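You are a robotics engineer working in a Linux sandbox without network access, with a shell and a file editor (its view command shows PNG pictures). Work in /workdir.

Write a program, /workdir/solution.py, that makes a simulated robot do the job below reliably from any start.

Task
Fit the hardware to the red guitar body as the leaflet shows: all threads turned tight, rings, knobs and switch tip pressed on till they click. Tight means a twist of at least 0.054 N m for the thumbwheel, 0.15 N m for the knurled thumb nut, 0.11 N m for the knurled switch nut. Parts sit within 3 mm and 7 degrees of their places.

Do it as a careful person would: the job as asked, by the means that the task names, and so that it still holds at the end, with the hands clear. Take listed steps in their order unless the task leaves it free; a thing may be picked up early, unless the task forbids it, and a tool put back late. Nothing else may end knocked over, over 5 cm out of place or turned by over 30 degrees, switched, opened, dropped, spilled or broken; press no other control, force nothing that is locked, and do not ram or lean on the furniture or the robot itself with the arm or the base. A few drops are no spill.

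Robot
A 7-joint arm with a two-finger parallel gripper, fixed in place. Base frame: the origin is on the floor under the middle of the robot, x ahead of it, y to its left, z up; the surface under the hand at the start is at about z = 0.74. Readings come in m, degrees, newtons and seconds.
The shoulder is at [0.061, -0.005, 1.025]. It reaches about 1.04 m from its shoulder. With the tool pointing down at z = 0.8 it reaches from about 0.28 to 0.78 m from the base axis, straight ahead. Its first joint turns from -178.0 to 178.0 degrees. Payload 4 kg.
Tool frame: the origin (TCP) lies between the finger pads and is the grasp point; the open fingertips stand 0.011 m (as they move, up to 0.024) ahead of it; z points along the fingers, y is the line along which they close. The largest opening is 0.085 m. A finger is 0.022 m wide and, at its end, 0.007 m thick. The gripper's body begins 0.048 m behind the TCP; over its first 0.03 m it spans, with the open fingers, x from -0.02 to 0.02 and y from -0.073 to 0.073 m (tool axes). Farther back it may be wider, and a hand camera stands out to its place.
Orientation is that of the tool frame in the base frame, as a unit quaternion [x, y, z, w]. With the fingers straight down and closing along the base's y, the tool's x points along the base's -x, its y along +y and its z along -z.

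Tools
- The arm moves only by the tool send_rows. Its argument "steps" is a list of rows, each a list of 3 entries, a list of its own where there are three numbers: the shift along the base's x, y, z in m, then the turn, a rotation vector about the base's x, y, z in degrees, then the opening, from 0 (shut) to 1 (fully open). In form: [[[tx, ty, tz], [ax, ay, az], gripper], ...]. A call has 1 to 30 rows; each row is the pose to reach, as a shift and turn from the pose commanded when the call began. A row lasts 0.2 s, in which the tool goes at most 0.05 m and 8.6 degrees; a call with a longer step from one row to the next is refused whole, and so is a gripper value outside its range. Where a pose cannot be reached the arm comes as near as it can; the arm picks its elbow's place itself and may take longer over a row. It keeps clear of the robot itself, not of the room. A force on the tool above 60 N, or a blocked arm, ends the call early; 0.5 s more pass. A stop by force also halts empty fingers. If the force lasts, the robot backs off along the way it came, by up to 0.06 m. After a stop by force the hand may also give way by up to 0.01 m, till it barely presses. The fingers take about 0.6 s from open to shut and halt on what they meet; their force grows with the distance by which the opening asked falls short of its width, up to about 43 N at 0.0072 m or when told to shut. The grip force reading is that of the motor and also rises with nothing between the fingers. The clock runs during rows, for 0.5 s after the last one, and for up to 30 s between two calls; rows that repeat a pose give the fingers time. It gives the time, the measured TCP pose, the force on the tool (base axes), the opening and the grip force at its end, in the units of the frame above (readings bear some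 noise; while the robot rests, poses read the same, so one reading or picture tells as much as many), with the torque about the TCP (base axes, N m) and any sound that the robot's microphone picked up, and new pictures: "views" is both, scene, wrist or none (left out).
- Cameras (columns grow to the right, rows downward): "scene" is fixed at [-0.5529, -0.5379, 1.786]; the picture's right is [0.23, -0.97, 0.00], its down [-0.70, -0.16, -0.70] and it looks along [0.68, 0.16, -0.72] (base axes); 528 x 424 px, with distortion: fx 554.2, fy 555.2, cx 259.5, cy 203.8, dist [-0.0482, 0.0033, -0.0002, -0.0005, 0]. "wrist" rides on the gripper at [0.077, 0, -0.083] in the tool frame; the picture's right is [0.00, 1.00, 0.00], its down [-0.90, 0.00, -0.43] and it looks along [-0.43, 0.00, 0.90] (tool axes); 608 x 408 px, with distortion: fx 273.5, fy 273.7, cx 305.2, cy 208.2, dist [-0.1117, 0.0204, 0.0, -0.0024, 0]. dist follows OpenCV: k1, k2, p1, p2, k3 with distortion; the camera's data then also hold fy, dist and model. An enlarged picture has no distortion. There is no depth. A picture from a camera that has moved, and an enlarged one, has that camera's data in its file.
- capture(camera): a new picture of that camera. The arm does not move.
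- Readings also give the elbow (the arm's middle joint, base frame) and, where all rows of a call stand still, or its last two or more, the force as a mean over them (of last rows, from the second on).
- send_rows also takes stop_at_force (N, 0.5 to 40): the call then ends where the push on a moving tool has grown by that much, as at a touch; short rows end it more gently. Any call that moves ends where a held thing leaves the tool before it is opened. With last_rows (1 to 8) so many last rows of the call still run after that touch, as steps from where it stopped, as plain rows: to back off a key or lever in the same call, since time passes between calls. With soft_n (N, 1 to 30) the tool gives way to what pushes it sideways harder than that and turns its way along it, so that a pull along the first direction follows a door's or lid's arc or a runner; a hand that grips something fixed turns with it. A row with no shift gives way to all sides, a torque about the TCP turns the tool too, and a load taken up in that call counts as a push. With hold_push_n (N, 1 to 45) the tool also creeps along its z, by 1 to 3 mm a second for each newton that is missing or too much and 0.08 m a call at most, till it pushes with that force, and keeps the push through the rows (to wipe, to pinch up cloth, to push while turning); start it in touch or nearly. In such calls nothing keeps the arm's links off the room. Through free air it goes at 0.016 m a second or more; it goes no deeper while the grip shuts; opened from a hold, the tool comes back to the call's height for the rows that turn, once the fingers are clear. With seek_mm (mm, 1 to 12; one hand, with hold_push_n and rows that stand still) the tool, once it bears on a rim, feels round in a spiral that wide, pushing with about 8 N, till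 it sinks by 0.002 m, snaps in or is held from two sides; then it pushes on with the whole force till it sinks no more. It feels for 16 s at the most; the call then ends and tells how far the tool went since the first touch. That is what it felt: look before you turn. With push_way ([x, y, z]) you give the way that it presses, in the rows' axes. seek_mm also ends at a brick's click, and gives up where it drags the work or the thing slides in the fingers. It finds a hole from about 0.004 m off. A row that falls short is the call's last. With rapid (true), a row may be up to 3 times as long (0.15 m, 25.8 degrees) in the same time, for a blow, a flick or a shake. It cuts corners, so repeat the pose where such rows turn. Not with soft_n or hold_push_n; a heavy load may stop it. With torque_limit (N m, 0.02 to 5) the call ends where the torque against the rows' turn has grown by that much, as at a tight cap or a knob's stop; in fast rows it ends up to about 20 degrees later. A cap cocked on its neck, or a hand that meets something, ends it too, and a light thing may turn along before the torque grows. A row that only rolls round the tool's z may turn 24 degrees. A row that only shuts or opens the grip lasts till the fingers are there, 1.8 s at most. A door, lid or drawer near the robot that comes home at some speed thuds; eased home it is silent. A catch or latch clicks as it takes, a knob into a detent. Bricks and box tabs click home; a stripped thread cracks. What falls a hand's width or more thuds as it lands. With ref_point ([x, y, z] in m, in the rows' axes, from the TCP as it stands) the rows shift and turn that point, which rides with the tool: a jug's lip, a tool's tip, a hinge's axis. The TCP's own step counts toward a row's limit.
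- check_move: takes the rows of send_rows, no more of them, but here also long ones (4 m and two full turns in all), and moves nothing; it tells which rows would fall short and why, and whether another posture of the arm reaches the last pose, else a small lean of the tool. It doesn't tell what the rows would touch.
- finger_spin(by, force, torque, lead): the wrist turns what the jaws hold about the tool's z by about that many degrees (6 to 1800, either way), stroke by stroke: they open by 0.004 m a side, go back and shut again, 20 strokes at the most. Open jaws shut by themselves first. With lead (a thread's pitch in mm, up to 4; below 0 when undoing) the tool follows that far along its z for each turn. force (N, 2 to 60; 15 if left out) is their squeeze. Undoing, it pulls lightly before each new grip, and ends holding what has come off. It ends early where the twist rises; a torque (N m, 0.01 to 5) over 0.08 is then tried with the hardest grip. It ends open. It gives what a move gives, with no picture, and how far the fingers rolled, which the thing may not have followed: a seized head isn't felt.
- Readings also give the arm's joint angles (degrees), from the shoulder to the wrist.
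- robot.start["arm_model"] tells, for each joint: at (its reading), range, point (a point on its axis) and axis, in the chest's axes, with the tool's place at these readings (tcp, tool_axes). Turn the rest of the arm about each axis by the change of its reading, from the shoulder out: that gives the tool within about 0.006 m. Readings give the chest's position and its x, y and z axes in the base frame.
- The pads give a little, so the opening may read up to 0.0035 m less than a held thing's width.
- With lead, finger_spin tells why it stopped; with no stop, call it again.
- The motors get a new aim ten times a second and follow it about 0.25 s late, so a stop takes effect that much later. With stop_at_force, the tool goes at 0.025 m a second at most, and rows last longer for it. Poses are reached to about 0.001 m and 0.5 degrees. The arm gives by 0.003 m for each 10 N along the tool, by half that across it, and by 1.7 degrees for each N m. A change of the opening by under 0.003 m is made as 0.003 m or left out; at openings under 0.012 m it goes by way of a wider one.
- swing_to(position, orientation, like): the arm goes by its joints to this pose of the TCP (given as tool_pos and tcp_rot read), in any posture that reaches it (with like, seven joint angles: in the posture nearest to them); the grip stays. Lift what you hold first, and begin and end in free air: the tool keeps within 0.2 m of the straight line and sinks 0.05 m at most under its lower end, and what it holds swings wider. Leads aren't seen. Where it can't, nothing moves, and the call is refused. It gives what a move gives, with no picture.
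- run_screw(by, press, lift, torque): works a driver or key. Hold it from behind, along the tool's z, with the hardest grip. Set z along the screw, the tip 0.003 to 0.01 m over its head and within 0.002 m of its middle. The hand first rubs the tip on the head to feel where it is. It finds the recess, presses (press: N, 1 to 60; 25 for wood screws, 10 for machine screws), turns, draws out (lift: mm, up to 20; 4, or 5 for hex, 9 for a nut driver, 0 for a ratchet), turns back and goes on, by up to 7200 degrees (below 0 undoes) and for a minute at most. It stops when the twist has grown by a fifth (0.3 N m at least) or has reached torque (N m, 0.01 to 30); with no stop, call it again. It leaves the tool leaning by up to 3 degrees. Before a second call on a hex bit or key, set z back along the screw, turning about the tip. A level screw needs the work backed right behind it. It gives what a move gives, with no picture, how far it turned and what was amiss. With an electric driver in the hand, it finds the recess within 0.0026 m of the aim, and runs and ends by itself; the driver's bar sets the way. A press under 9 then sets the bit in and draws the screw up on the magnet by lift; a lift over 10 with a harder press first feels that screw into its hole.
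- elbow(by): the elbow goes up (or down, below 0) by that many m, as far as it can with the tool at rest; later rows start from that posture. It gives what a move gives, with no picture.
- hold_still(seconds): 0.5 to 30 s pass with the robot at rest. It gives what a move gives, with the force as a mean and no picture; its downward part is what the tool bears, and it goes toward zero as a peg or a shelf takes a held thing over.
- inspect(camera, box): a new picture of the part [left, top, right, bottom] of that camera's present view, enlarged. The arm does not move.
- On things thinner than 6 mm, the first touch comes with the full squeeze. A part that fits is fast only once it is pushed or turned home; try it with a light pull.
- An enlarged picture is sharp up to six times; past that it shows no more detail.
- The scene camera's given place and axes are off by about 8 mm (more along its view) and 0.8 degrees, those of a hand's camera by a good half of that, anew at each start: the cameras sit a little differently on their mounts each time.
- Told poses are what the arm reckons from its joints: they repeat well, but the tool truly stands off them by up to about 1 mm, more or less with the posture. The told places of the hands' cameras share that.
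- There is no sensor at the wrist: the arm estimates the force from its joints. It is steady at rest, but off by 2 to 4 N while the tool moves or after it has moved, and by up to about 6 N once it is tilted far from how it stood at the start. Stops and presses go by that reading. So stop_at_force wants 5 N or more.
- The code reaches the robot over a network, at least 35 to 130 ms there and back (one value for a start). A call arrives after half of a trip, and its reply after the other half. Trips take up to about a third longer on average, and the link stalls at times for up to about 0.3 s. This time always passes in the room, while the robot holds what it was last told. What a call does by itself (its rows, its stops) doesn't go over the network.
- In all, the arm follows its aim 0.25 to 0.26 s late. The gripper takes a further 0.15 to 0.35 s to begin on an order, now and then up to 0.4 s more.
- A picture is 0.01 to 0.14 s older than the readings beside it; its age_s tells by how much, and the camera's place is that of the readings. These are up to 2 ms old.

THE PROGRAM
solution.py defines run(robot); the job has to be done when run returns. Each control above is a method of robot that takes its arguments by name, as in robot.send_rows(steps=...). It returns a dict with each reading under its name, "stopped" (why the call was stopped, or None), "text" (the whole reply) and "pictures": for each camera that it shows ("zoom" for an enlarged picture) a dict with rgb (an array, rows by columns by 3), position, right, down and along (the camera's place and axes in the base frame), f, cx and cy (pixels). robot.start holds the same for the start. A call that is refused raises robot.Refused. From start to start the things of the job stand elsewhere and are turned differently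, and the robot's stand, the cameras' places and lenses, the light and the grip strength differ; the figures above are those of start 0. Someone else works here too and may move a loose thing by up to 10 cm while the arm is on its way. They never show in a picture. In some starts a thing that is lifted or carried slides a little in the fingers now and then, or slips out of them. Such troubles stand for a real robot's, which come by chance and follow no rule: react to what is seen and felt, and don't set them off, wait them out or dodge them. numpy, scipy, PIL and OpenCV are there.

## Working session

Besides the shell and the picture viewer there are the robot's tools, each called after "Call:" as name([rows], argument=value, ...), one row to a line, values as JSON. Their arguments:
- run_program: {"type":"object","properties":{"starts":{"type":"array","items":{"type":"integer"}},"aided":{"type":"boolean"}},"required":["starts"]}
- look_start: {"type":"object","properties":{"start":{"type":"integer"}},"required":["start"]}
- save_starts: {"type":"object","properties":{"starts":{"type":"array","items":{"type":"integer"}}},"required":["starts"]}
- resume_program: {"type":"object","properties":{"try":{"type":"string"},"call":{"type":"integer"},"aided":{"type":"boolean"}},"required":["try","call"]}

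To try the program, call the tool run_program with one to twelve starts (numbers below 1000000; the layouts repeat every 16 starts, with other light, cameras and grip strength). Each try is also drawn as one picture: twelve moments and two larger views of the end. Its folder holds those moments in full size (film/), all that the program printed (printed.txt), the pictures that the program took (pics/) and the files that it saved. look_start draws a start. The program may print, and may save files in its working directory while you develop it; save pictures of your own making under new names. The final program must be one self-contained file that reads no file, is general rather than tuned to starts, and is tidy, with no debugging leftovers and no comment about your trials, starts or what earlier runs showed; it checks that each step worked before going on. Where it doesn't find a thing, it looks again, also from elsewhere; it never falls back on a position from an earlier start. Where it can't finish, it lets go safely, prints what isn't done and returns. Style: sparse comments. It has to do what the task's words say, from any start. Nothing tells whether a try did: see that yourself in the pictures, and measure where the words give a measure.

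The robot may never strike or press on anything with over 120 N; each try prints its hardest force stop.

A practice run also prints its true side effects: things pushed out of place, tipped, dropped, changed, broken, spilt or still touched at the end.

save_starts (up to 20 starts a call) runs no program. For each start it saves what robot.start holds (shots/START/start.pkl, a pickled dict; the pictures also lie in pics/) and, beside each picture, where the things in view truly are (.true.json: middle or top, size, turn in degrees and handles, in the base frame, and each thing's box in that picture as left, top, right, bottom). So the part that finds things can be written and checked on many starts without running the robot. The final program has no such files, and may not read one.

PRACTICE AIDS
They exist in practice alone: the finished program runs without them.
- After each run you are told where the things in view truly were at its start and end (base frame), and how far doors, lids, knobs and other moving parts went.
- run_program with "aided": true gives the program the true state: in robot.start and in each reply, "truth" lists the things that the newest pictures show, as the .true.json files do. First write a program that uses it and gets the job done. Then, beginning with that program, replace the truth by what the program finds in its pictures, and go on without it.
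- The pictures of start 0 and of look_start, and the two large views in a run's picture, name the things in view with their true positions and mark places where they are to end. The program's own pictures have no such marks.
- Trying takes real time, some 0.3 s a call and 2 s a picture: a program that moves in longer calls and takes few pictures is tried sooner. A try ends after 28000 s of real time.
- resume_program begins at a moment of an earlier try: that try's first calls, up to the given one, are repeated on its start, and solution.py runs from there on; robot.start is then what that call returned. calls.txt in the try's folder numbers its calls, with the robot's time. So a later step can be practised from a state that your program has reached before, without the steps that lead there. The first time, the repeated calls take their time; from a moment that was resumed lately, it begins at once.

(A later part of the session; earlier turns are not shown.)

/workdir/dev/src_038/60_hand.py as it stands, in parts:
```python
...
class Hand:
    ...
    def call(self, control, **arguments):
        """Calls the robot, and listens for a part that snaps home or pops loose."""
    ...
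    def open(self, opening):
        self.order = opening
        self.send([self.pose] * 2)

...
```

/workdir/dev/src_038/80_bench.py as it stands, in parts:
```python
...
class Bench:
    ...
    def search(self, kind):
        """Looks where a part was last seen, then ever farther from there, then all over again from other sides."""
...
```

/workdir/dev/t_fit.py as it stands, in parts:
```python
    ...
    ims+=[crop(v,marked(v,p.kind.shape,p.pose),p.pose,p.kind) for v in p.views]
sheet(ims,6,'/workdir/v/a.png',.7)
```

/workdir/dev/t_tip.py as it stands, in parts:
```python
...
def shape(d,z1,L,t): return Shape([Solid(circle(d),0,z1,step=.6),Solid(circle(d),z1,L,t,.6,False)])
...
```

```bash
cd /workdir; ls runs/038_start64 | head; ls runs/038_start64/pics | wc -l; ls runs/038_start64/pics | sed -n '100,130p' | tr '\n' ' '; grep -n -v "check_move" runs/038_start64/calls.txt | awk '$2>420 && $2<620' | awk '{printf "%s:%s:%s ", $1,$2,$4}' | cut -c1-2500
```

```text
calls.txt
film
film.png
pics
printed.txt
solution.py
1538
1086_zoom.png 1087_zoom.json 1087_zoom.png 108_zoom.json 108_zoom.png 1090_zoom.json 1090_zoom.png 1091_zoom.json 1091_zoom.png 1095_zoom.json 1095_zoom.png 1096_zoom.json 1096_zoom.png 1099_zoom.json 1099_zoom.png 1103_zoom.json 1103_zoom.png 1107_zoom.json 1107_zoom.png 1112_zoom.json 1112_zoom.png 1117_zoom.json 1117_zoom.png 111_zoom.json 111_zoom.png 1122_zoom.json 1122_zoom.png 1124_zoom.json 1124_zoom.png 1125_zoom.json 1125_zoom.png 172:172:421.1:send_rows 173:173:422.6:send_rows 175:175:424.7:send_rows 176:176:424.8:inspect 178:178:426.2:send_rows 179:179:429.0:send_rows 180:180:430.5:send_rows 181:181:432.3:send_rows 182:182:434.2:send_rows 183:183:434.3:inspect 184:184:434.4:inspect 185:185:435.9:send_rows 186:186:437.4:send_rows 187:187:438.8:send_rows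 188:188:443.9:send_rows 189:189:445.3:send_rows 190:190:446.6:send_rows 191:191:446.6:inspect 193:193:452.2:send_rows 194:194:454.9:send_rows 195:195:455.0:inspect 197:197:456.5:send_rows 198:198:459.2:send_rows 199:199:460.6:send_rows 200:200:462.3:send_rows 201:201:464.7:send_rows 202:202:466.1:send_rows 203:203:467.6:send_rows 205:205:471.9:send_rows 206:206:472.1:inspect 208:208:477.9:send_rows 209:209:478.0:inspect 210:210:478.0:inspect 212:212:482.4:send_rows 213:213:482.4:inspect 214:214:482.5:inspect 216:216:488.1:send_rows 217:217:489.8:send_rows 218:218:489.9:inspect 219:219:489.9:inspect 221:221:494.4:send_rows 222:222:494.5:inspect 224:224:499.9:send_rows 225:225:500.0:inspect 227:227:504.9:send_rows 228:228:504.9:inspect 230:230:517.0:send_rows 231:231:517.0:inspect 233:233:518.5:send_rows 234:234:521.2:send_rows 235:235:522.6:send_rows 236:236:524.3:send_rows 237:237:530.0:send_rows 238:238:534.0:send_rows 239:239:537.7:send_rows 240:240:539.3:send_rows 241:241:540.8:send_rows 243:243:547.0:send_rows 244:244:550.4:send_rows 245:245:550.4:inspect 246:246:551.9:send_rows 247:247:553.5:send_rows 249:249:558.0:send_rows 250:250:558.1:inspect 252:252:563.8:send_rows 253:253:563.8:inspect 254:254:563.9:inspect 256:256:568.2:send_rows 257:257:568.2:inspect 258:258:568.3:inspect 260:260:573.8:send_rows 261:261:575.6:send_rows 262:262:575.6:inspect 263:263:575.7:inspect 265:265:580.0:send_rows 266:266:580.1:inspect 268:268:585.0:send_rows 269:269:585.0:inspect 271:271:589.7:send_rows 272:272:589.8:inspect 274:274:596.1:send_rows 275:275:596.1:inspect 277:277:601.1:send_rows 278:278:601.1:inspect 280:280:605.9:send_rows 281:281:606.0:inspect 282:282:606.0:inspect 284:284:608.5:send_rows 285:285:608.6:inspect 287:287:613.5:send_rows 288:288:613.5:inspect 290:290:618.4:send_rows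 291:291:618.5:inspect 
```

View /workdir/runs/038_start64/film.png

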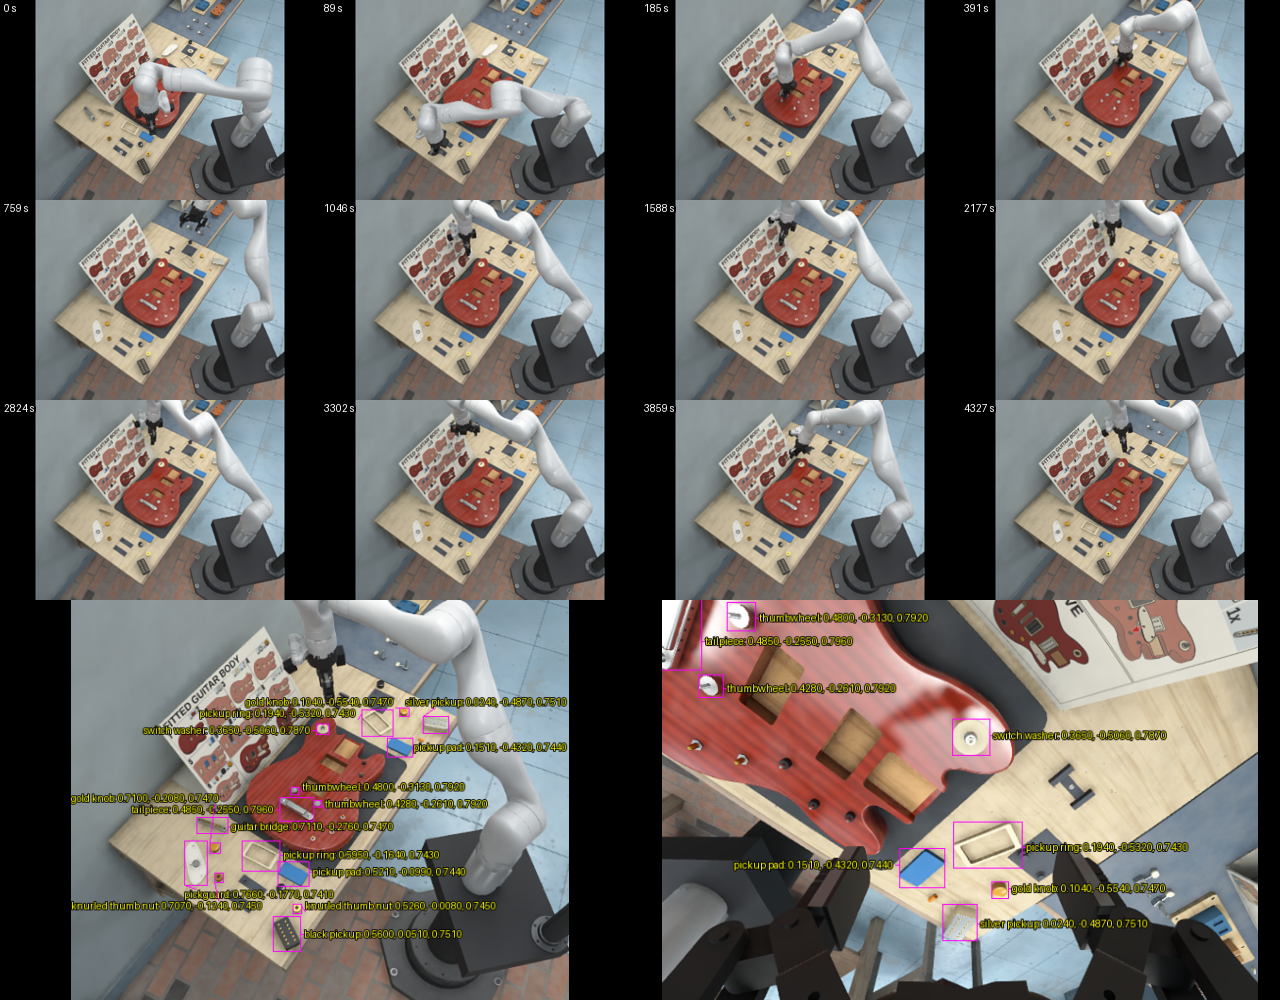

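```bash
cd /workdir && cat > dev/pics.py <<'E'
# usage: pics.py RUNDIR cols scale call...  (nearest saved picture) -> v/a.png
import sys,glob,cv2,numpy as np
d,cols,sc=sys.argv[1],int(sys.argv[2]),float(sys.argv[3])
P={int(p.split('/')[-1].split('_')[0]):p for p in glob.glob(f'/workdir/runs/{d}/pics/*_zoom.png')}
ims=[]
for c in sys.argv[4:]:
    k=min(P,key=lambda x:abs(x-int(c)));im=cv2.imread(P[k]);cv2.putText(im,str(k),(4,24),0,.9,(0,255,0),2);ims.append(im)
H=max(i.shape[0] for i in ims);W=max(i.shape[1] for i in ims);o=np.zeros((H*-(-len(ims)//cols),W*cols,3),np.uint8)
for k,i in enumerate(ims): o[k//cols*H:k//cols*H+i.shape[0],k%cols*W:k%cols*W+i.shape[1]]=i
cv2.imwrite('/workdir/v/a.png',cv2.resize(o,None,fx=sc,fy=sc,interpolation=cv2.INTER_AREA))
E
python3 dev/pics.py 038_start64 4 0.6 176 184 195 206 209 210 222 225 228 231 245 250 253 269 272 275
```

```text
(no output)
```

View /workdir/v/a.png

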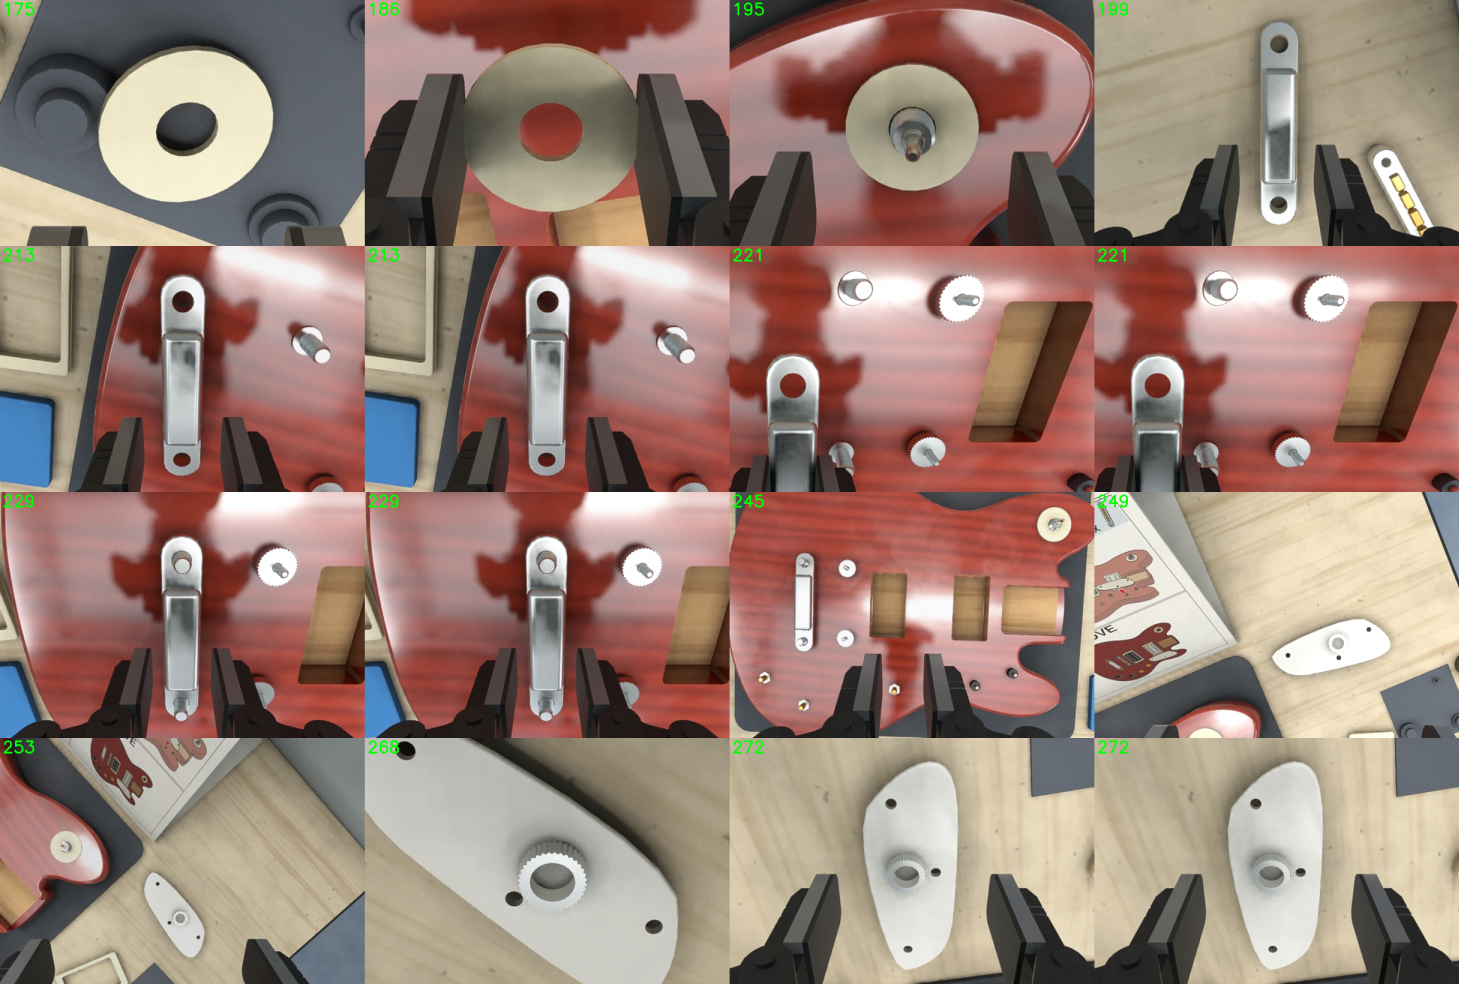

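```bash
cd /workdir && ls runs/038_start64/pics | sed 's/_.*//' | sort -n | uniq | awk '$1>272 && $1<760' | tr '\n' ' '; python3 dev/pics.py 038_start64 6 0.4 $(ls runs/038_start64/pics | sed 's/_.*//' | sort -n | uniq | awk '$1>275 && $1<760' | awk 'NR%4==0' | head -36)
```

```text
287 292 295 296 299 300 304 305 309 312 315 318 321 324 325 329 332 335 338 339 342 345 348 352 355 358 361 364 368 371 375 378 382 386 389 392 395 399 400 403 407 412 417 423 427 431 434 435 438 441 445 448 451 454 457 460 463 466 469 473 476 479 482 485 486 490 491 494 497 500 503 507 510 513 517 521 525 528 542 545 546 549 550 554 555 558 561 565 569 573 578 583 586 587 590 593 598 602 606 610 613 618 620 621 622 625 626 628 629 630 633 634 637 638 642 643 647 650 654 658 662 667 672 675 676 679 683 688 691 694 698 699 702 703 706 710 714 718 722 726 730 735 738 742 746 750 754 757 
```

View /workdir/v/a.png

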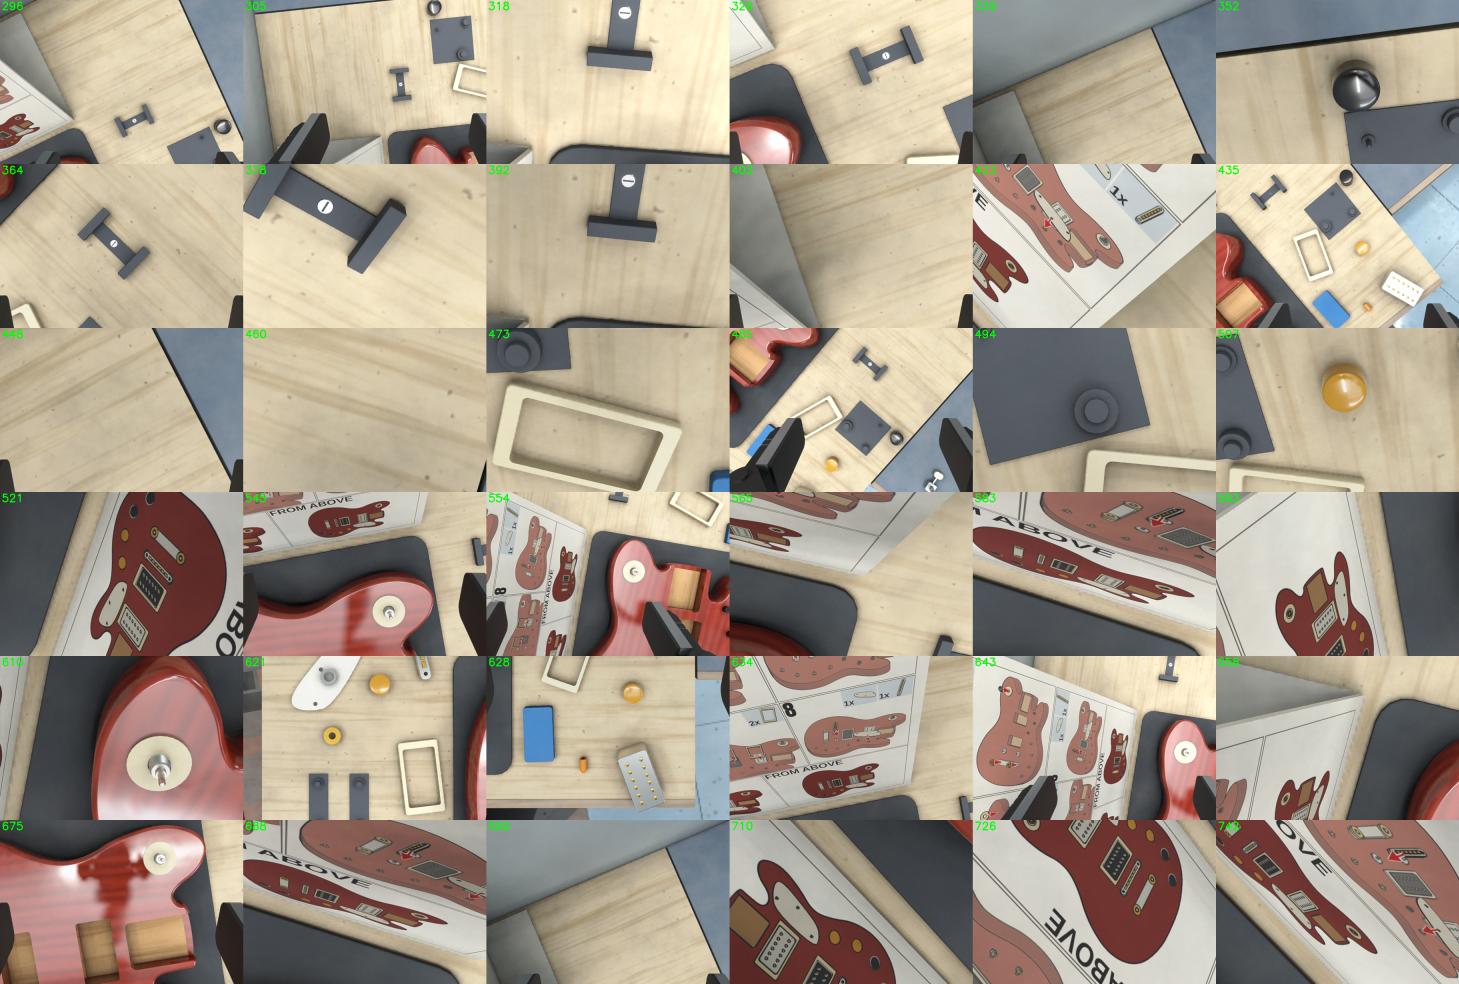

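```bash
cd /workdir && python3 - <<'E'
import glob,re,collections
T=[];F=[]
for p in sorted(glob.glob('runs/03[0-7]_*/printed.txt')):
    L=open(p).read().split('\n')
    for i,l in enumerate(L):
        m=re.search(r'FOUND score ([\d.]+) tilt (\d+) true .* off (\d+)',l)
        if m:
            k=re.search(r"found \[\('([a-z ]+)', '(\[[^\]]*\])",L[i-1])
            (T if int(m.group(3))<8 else F).append((float(m.group(1)),k and k.group(1),k and k.group(2),int(m.group(3)),p.split('/')[1]))
        elif 'FOUND' in l and 'switch' not in L[i-1]:
            k=re.search(r"found \[\('([a-z ]+)', '(\[[^\]]*\])",L[i-1]);F.append((float(l.split()[2]),k and k.group(1),k and k.group(2),'nt',p.split('/')[1]))
import numpy as np
print(len(T),np.percentile([t[0] for t in T],[0,2,5,10,25,50]))
print([(t[0],t[1]) for t in sorted(T)[:14]])
for f in sorted(F,key=lambda f:f[4]): print(f)
E
```

```text
132 [0.7    0.7324 0.7955 0.81   0.89   0.925 ]
[(0.7, 'thumbwheel'), (0.72, 'bridge'), (0.72, 'switch washer'), (0.74, 'thumbwheel'), (0.75, 'switch washer'), (0.77, 'switch washer'), (0.79, 'switch washer'), (0.8, 'bridge'), (0.8, 'switch washer'), (0.8, 'tailpiece'), (0.8, 'thumb nut'), (0.8, 'thumbwheel'), (0.81, 'pickup'), (0.81, 'switch washer')]
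(0.96, 'knob', '[ 281.4 -160.    -0.5]', 163, '032_start10')
(0.78, 'knob', '[-41.8 -21.7  25.5]', 234, '032_start10')
(0.93, 'knob', '[-433.7   63.6    0.1]', 118, '032_start7')
(0.92, 'knob', '[-422.3   87.    -0.7]', 127, '032_start9')
(0.73, 'knob', '[-41.  -22.4  24.9]', 280, '032_start9')
(0.75, 'pad', '[-45.4   0.   40.1]', 14, '036_start48')
(0.86, 'knob', '[-176.9  -84.5   48.9]', 262, '036_start48')
(0.86, 'knob', '[-176.8  -84.5   48.6]', 382, '036_start49')
(0.76, 'pad', '[44.8 -0.7 39.4]', 13, '036_start50')
(0.74, 'pad', '[44.4  0.8 40.5]', 15, '036_start54')
(0.89, 'knob', '[347.1 -51.9  -1.1]', 134, '036_start54')
(0.92, 'knob', '[-173.7 -105.    45.2]', 399, '036_start55')
(0.94, 'knob', '[390.8 -54.7  -1.1]', 356, '036_start55')
(0.9, 'knob', '[234.8  -4.8  13.5]', 271, '036_start55')
(0.68, 'pad', '[-46.3   0.4  40.1]', 14, '036_start56')
(0.94, 'knob', '[-159.5 -108.4   46. ]', 300, '036_start59')
(0.88, 'knob', '[-178.6  -84.    49. ]', 314, '036_start60')
(0.74, 'knob', '[-148.8  203.4   34.6]', 166, '036_start62')
(0.6, 'knob', '[-177.9  179.    31. ]', 134, '036_start62')
(0.68, 'knob', '[-155.   191.1   33.6]', 161, '036_start62')
(0.69, 'knob', '[-151.6  200.2   31.7]', 161, '036_start62')
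(0.67, 'knob', '[-155.   191.1   35.1]', 161, '036_start62')
(0.71, 'knob', '[-136.3  231.7   35.1]', 191, '036_start62')
(0.66, 'knob', '[-193.   186.7   31.7]', 127, '036_start62')
(0.61, 'knob', '[-153.3  237.5   36.3]', 182, '036_start62')
(0.67, 'knob', '[-134.1  240.2   29. ]', 197, '036_start62')
(0.67, 'knob', '[-155.   191.1   34.9]', 162, '036_start62')
(0.62, 'knob', '[-122.   202.8   31.9]', 197, '036_start62')
(0.7, 'knob', '[-134.5  230.8   36.4]', 192, '036_start62')
(0.82, 'knob', '[-172.7  211.5   37.1]', 150, '036_start62')
```

```bash
cd /workdir && cat src/30_shapes.py | sed -n 55,112p; cat src/20_view.py | sed -n 30,97p
```

```text
        for owner, p, t in groups:
            for solid in self.solids:
                if solid is not owner and len(p):
                    free = ~solid.hides(p, eye)
                    p, t = p[free], t[free]
            points.append(p)
            tangents.append(t)
        return np.vstack(points), np.vstack(tangents)


BODY_OUTLINE = np.array([
    (-225, 9), (-224, -38), (-221, -57), (-216, -75), (-204, -103), (-190, -123), (-178, -135), (-167, -142),
    (-142, -154), (-114, -159), (-98, -158), (-85, -156), (-59, -148), (-40, -138), (-6, -116), (5, -110), (15, -107),
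    (23, -106), (36, -107), (72, -118), (96, -122), (117, -121), (131, -117), (149, -105), (152, -99), (151, -90),
    (148, -84), (142, -77), (131, -71), (116, -65), (110, -61), (105, -54), (105, -46), (107, -43), (113, -40),
    (147, -38), (153, -33), (155, -14), (154, 30), (150, 37), (142, 42), (141, 49), (149, 57), (168, 69), (176, 77),
    (181, 87), (183, 95), (183, 101), (181, 107), (173, 116), (158, 124), (150, 127), (129, 129), (107, 128),
    (92, 125), (44, 109), (33, 108), (21, 109), (10, 112), (-8, 119), (-38, 138), (-54, 145), (-83, 154), (-101, 157),
    (-115, 157), (-131, 156), (-144, 153), (-163, 145), (-182, 131), (-191, 122), (-201, 108), (-213, 82),
    (-222, 49)], float)
STUDS = [(-133, 41), (-133, -41)]
POSTS = [(-89, 37), (-89, -37)]
SWITCH = (129, 92)
POTS = [(-177, -84), (-134, -113), (-83, -113), (-35, -92)]
PEGS = [(5, -61), (53, -84), (93, -69)]
CAVITIES = [(-45, 0), (45, 0)]
CAVITY_DEPTH = 20
NECK_POCKET = rounded(78, 54, 4, 119, 0), -16
MAT = rounded(429, 331, 12, -21, 0), 4
TABLE = rounded(899, 580, 1, -20, 93), 0
FREE_PATCHES = [(-183, 5), (15, 76), (-105, 103)]
TABLE_PATCHES = [*product(range(-415, -270, 28), range(-145, 210, 32)), *product(range(240, 381, 28), range(-145, 60, 32))]
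RIMS = {at: (rounded(39.3, 71.3, 3, *at), 0) for at in CAVITIES}
CAVITY_RIMS = Shape([], RIMS.values(), step=2.5)
CAVITY_WALLS = Shape([Solid(rounded(*block, 0.1, x + dx, dy), -CAVITY_DEPTH, 0, step=10) for x, _ in CAVITIES
                      for block, dx, dy in [((24, 120), -31.7, 0), ((24, 120), 31.7, 0),
                                            ((80, 40), 0, -55.7), ((80, 40), 0, 55.7)]])


def collar(at, diameter, z0, z1):
    return [Solid(circle(diameter, *at), z0, z1, step=0.8, foot=False)]


def pin(at, diameter, z0, z1, chamfer, top):
    return collar(at, diameter, z0, z1 - chamfer) + [
        Solid(circle(diameter, *at), z1 - chamfer, z1, top / diameter, 0.6, foot=False)]


FITTINGS = {at: collar(at, 13.4, 0, 2.1) + pin(at, 7.9, 2.1, 21.1, 1.6, 6) for at in STUDS}
FITTINGS.update({at: collar(at, 9.4, 0, 3.1) + pin(at, 4, 3.1, 19.1, 1.3, 2) for at in POSTS})
FITTINGS.update({at: collar(at, 10.5, 0, 7.2) + pin(at, 4.4, 7.2, 13.2, 1.3, 2.6) for at in PEGS})
FITTINGS.update({at: pin(at, 6, 2.3, 12.2, 1.3, 4.2) for at in POTS})
FITTINGS[SWITCH] = pin(SWITCH, 11.7, 0, 9, 1.3, 10) + collar(SWITCH, 5.9, 9, 12.1) + pin(SWITCH, 3.6, 12.1, 21, 1.1, 2.2)
BODY_FEATURES = Shape(sum(FITTINGS.values(), []), RIMS.values())
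BODY_LINES = Shape([Solid(BODY_OUTLINE, -42, -4, step=2)], [(BODY_OUTLINE * 0.98, 0), (NECK_POCKET[0], 0)], 2)
TABLE_LINES = Shape([], [MAT, TABLE, (rounded(421, 240, 1, -20, 295), 0)], 2)
        hull = cv2.convexHull(np.clip(self.project(corners), -9000, 9000).astype(np.int32))
        cv2.fillConvexPoly(self.clear, hull, 0)

    def project(self, points, camera=None):
        q = carried(inverse(self.camera if camera is None else camera), points)
        n = q[..., :2] / np.maximum(q[..., 2:], 0.005)
        if self.k[0]:
            r2 = np.minimum((n * n).sum(-1, keepdims=True), 2.0)
            n = n * (1 + self.k[0] * r2 + self.k[1] * r2 * r2)
        return n * self.f + self.centre

    def shows(self, uv, margin=3):
        inside = ((uv >= margin) & (uv < self.size - 1 - margin)).all(-1)
        i = np.clip(uv, 0, self.size - 1).astype(int)
        return inside & (self.clear[i[..., 1], i[..., 0]] > 0)

    def screened(self, points):
        """Which points lie behind the posed shapes listed in screens."""
        hidden = np.zeros(len(points), bool)
        for shape, pose in self.screens:
            back = inverse(pose)
            for solid in shape.solids:
                hidden |= solid.hides(carried(back, points), carried(back, self.camera[:3, 3]))
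        return hidden

    def sample(self, uv):
        flat = uv.astype(np.float32).reshape(len(uv), -1, 2)
        colours = cv2.remap(self.smooth, flat, None, cv2.INTER_LINEAR, borderMode=cv2.BORDER_REPLICATE)
        return colours.reshape(uv.shape[:-1] + (3,))

    def rectified(self, points):
        uv = self.project(points)
        return self.sample(uv), self.shows(uv)


def fingertip(opening):
    """How far the fingertips stand ahead of the TCP."""
    return 0.0104 + np.sqrt(0.0575 ** 2 - (opening / 2 - 0.0055) ** 2) - 0.044


def box(x, y, z):
    return np.array([(a, b, c) for a in x for b in y for c in z], float)


def finger_boxes(opening, grow=0.0):
    """Corners of convex pieces that enclose the two fingers, in the tool frame, from the tips back."""
    tip, y = fingertip(opening), opening / 2

    def section(x, inner, outer, z):
        return box([-x - grow, x + grow], [inner - grow / 2, outer + grow], [z + grow])
    heel, knee = section(0.0135, y, y + 0.021, tip - 0.034), section(0.02, y, y + 0.033, tip - 0.046)
    pieces = [(section(0.011, y, y + 0.0075, tip), section(0.011, y, y + 0.0075, tip - 0.038)),
              (section(0.008, y + 0.006, y + 0.014, tip - 0.009), heel), (heel, knee),
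              (knee, section(0.02, 0, y / 3 + 0.063, -0.075)),
              (section(0.02, 0, y / 3 + 0.063, -0.075), section(0.02, 0, y / 3 + 0.055, -0.097))]
    return [np.vstack(piece) * (1, side, 1) for piece in pieces for side in (1, -1)]


def correlate(field, templates):
    """Slides each centred template over the field."""
    h, w = field.shape
    size = [fft.next_fast_len(n + len(templates[0])) for n in (h, w)]
    spectrum = fft.fft2(field.astype(np.complex64), size)
    for template in templates:
        c = len(template) // 2
        kernel = fft.fft2(np.conj(template[::-1, ::-1]).astype(np.complex64), size)
        yield fft.ifft2(spectrum * kernel).real[c:c + h, c:c + w]
```

```bash
cd /workdir && ls && wc -l src/*.py solution.py
```

```text
__pycache__
dev
mk.sh
pics
runs
shots
solution.py
src
start0
v
   142 src/10_geometry.py
    97 src/20_view.py
   110 src/30_shapes.py
   119 src/35_kinds.py
   177 src/40_fit.py
   134 src/45_find.py
   147 src/47_hunt.py
    95 src/50_room.py
   221 src/60_hand.py
   170 src/70_grips.py
   248 src/80_bench.py
   224 src/85_handling.py
   315 src/87_fitting.py
    17 src/90_run.py
  2216 solution.py
  4432 total
```

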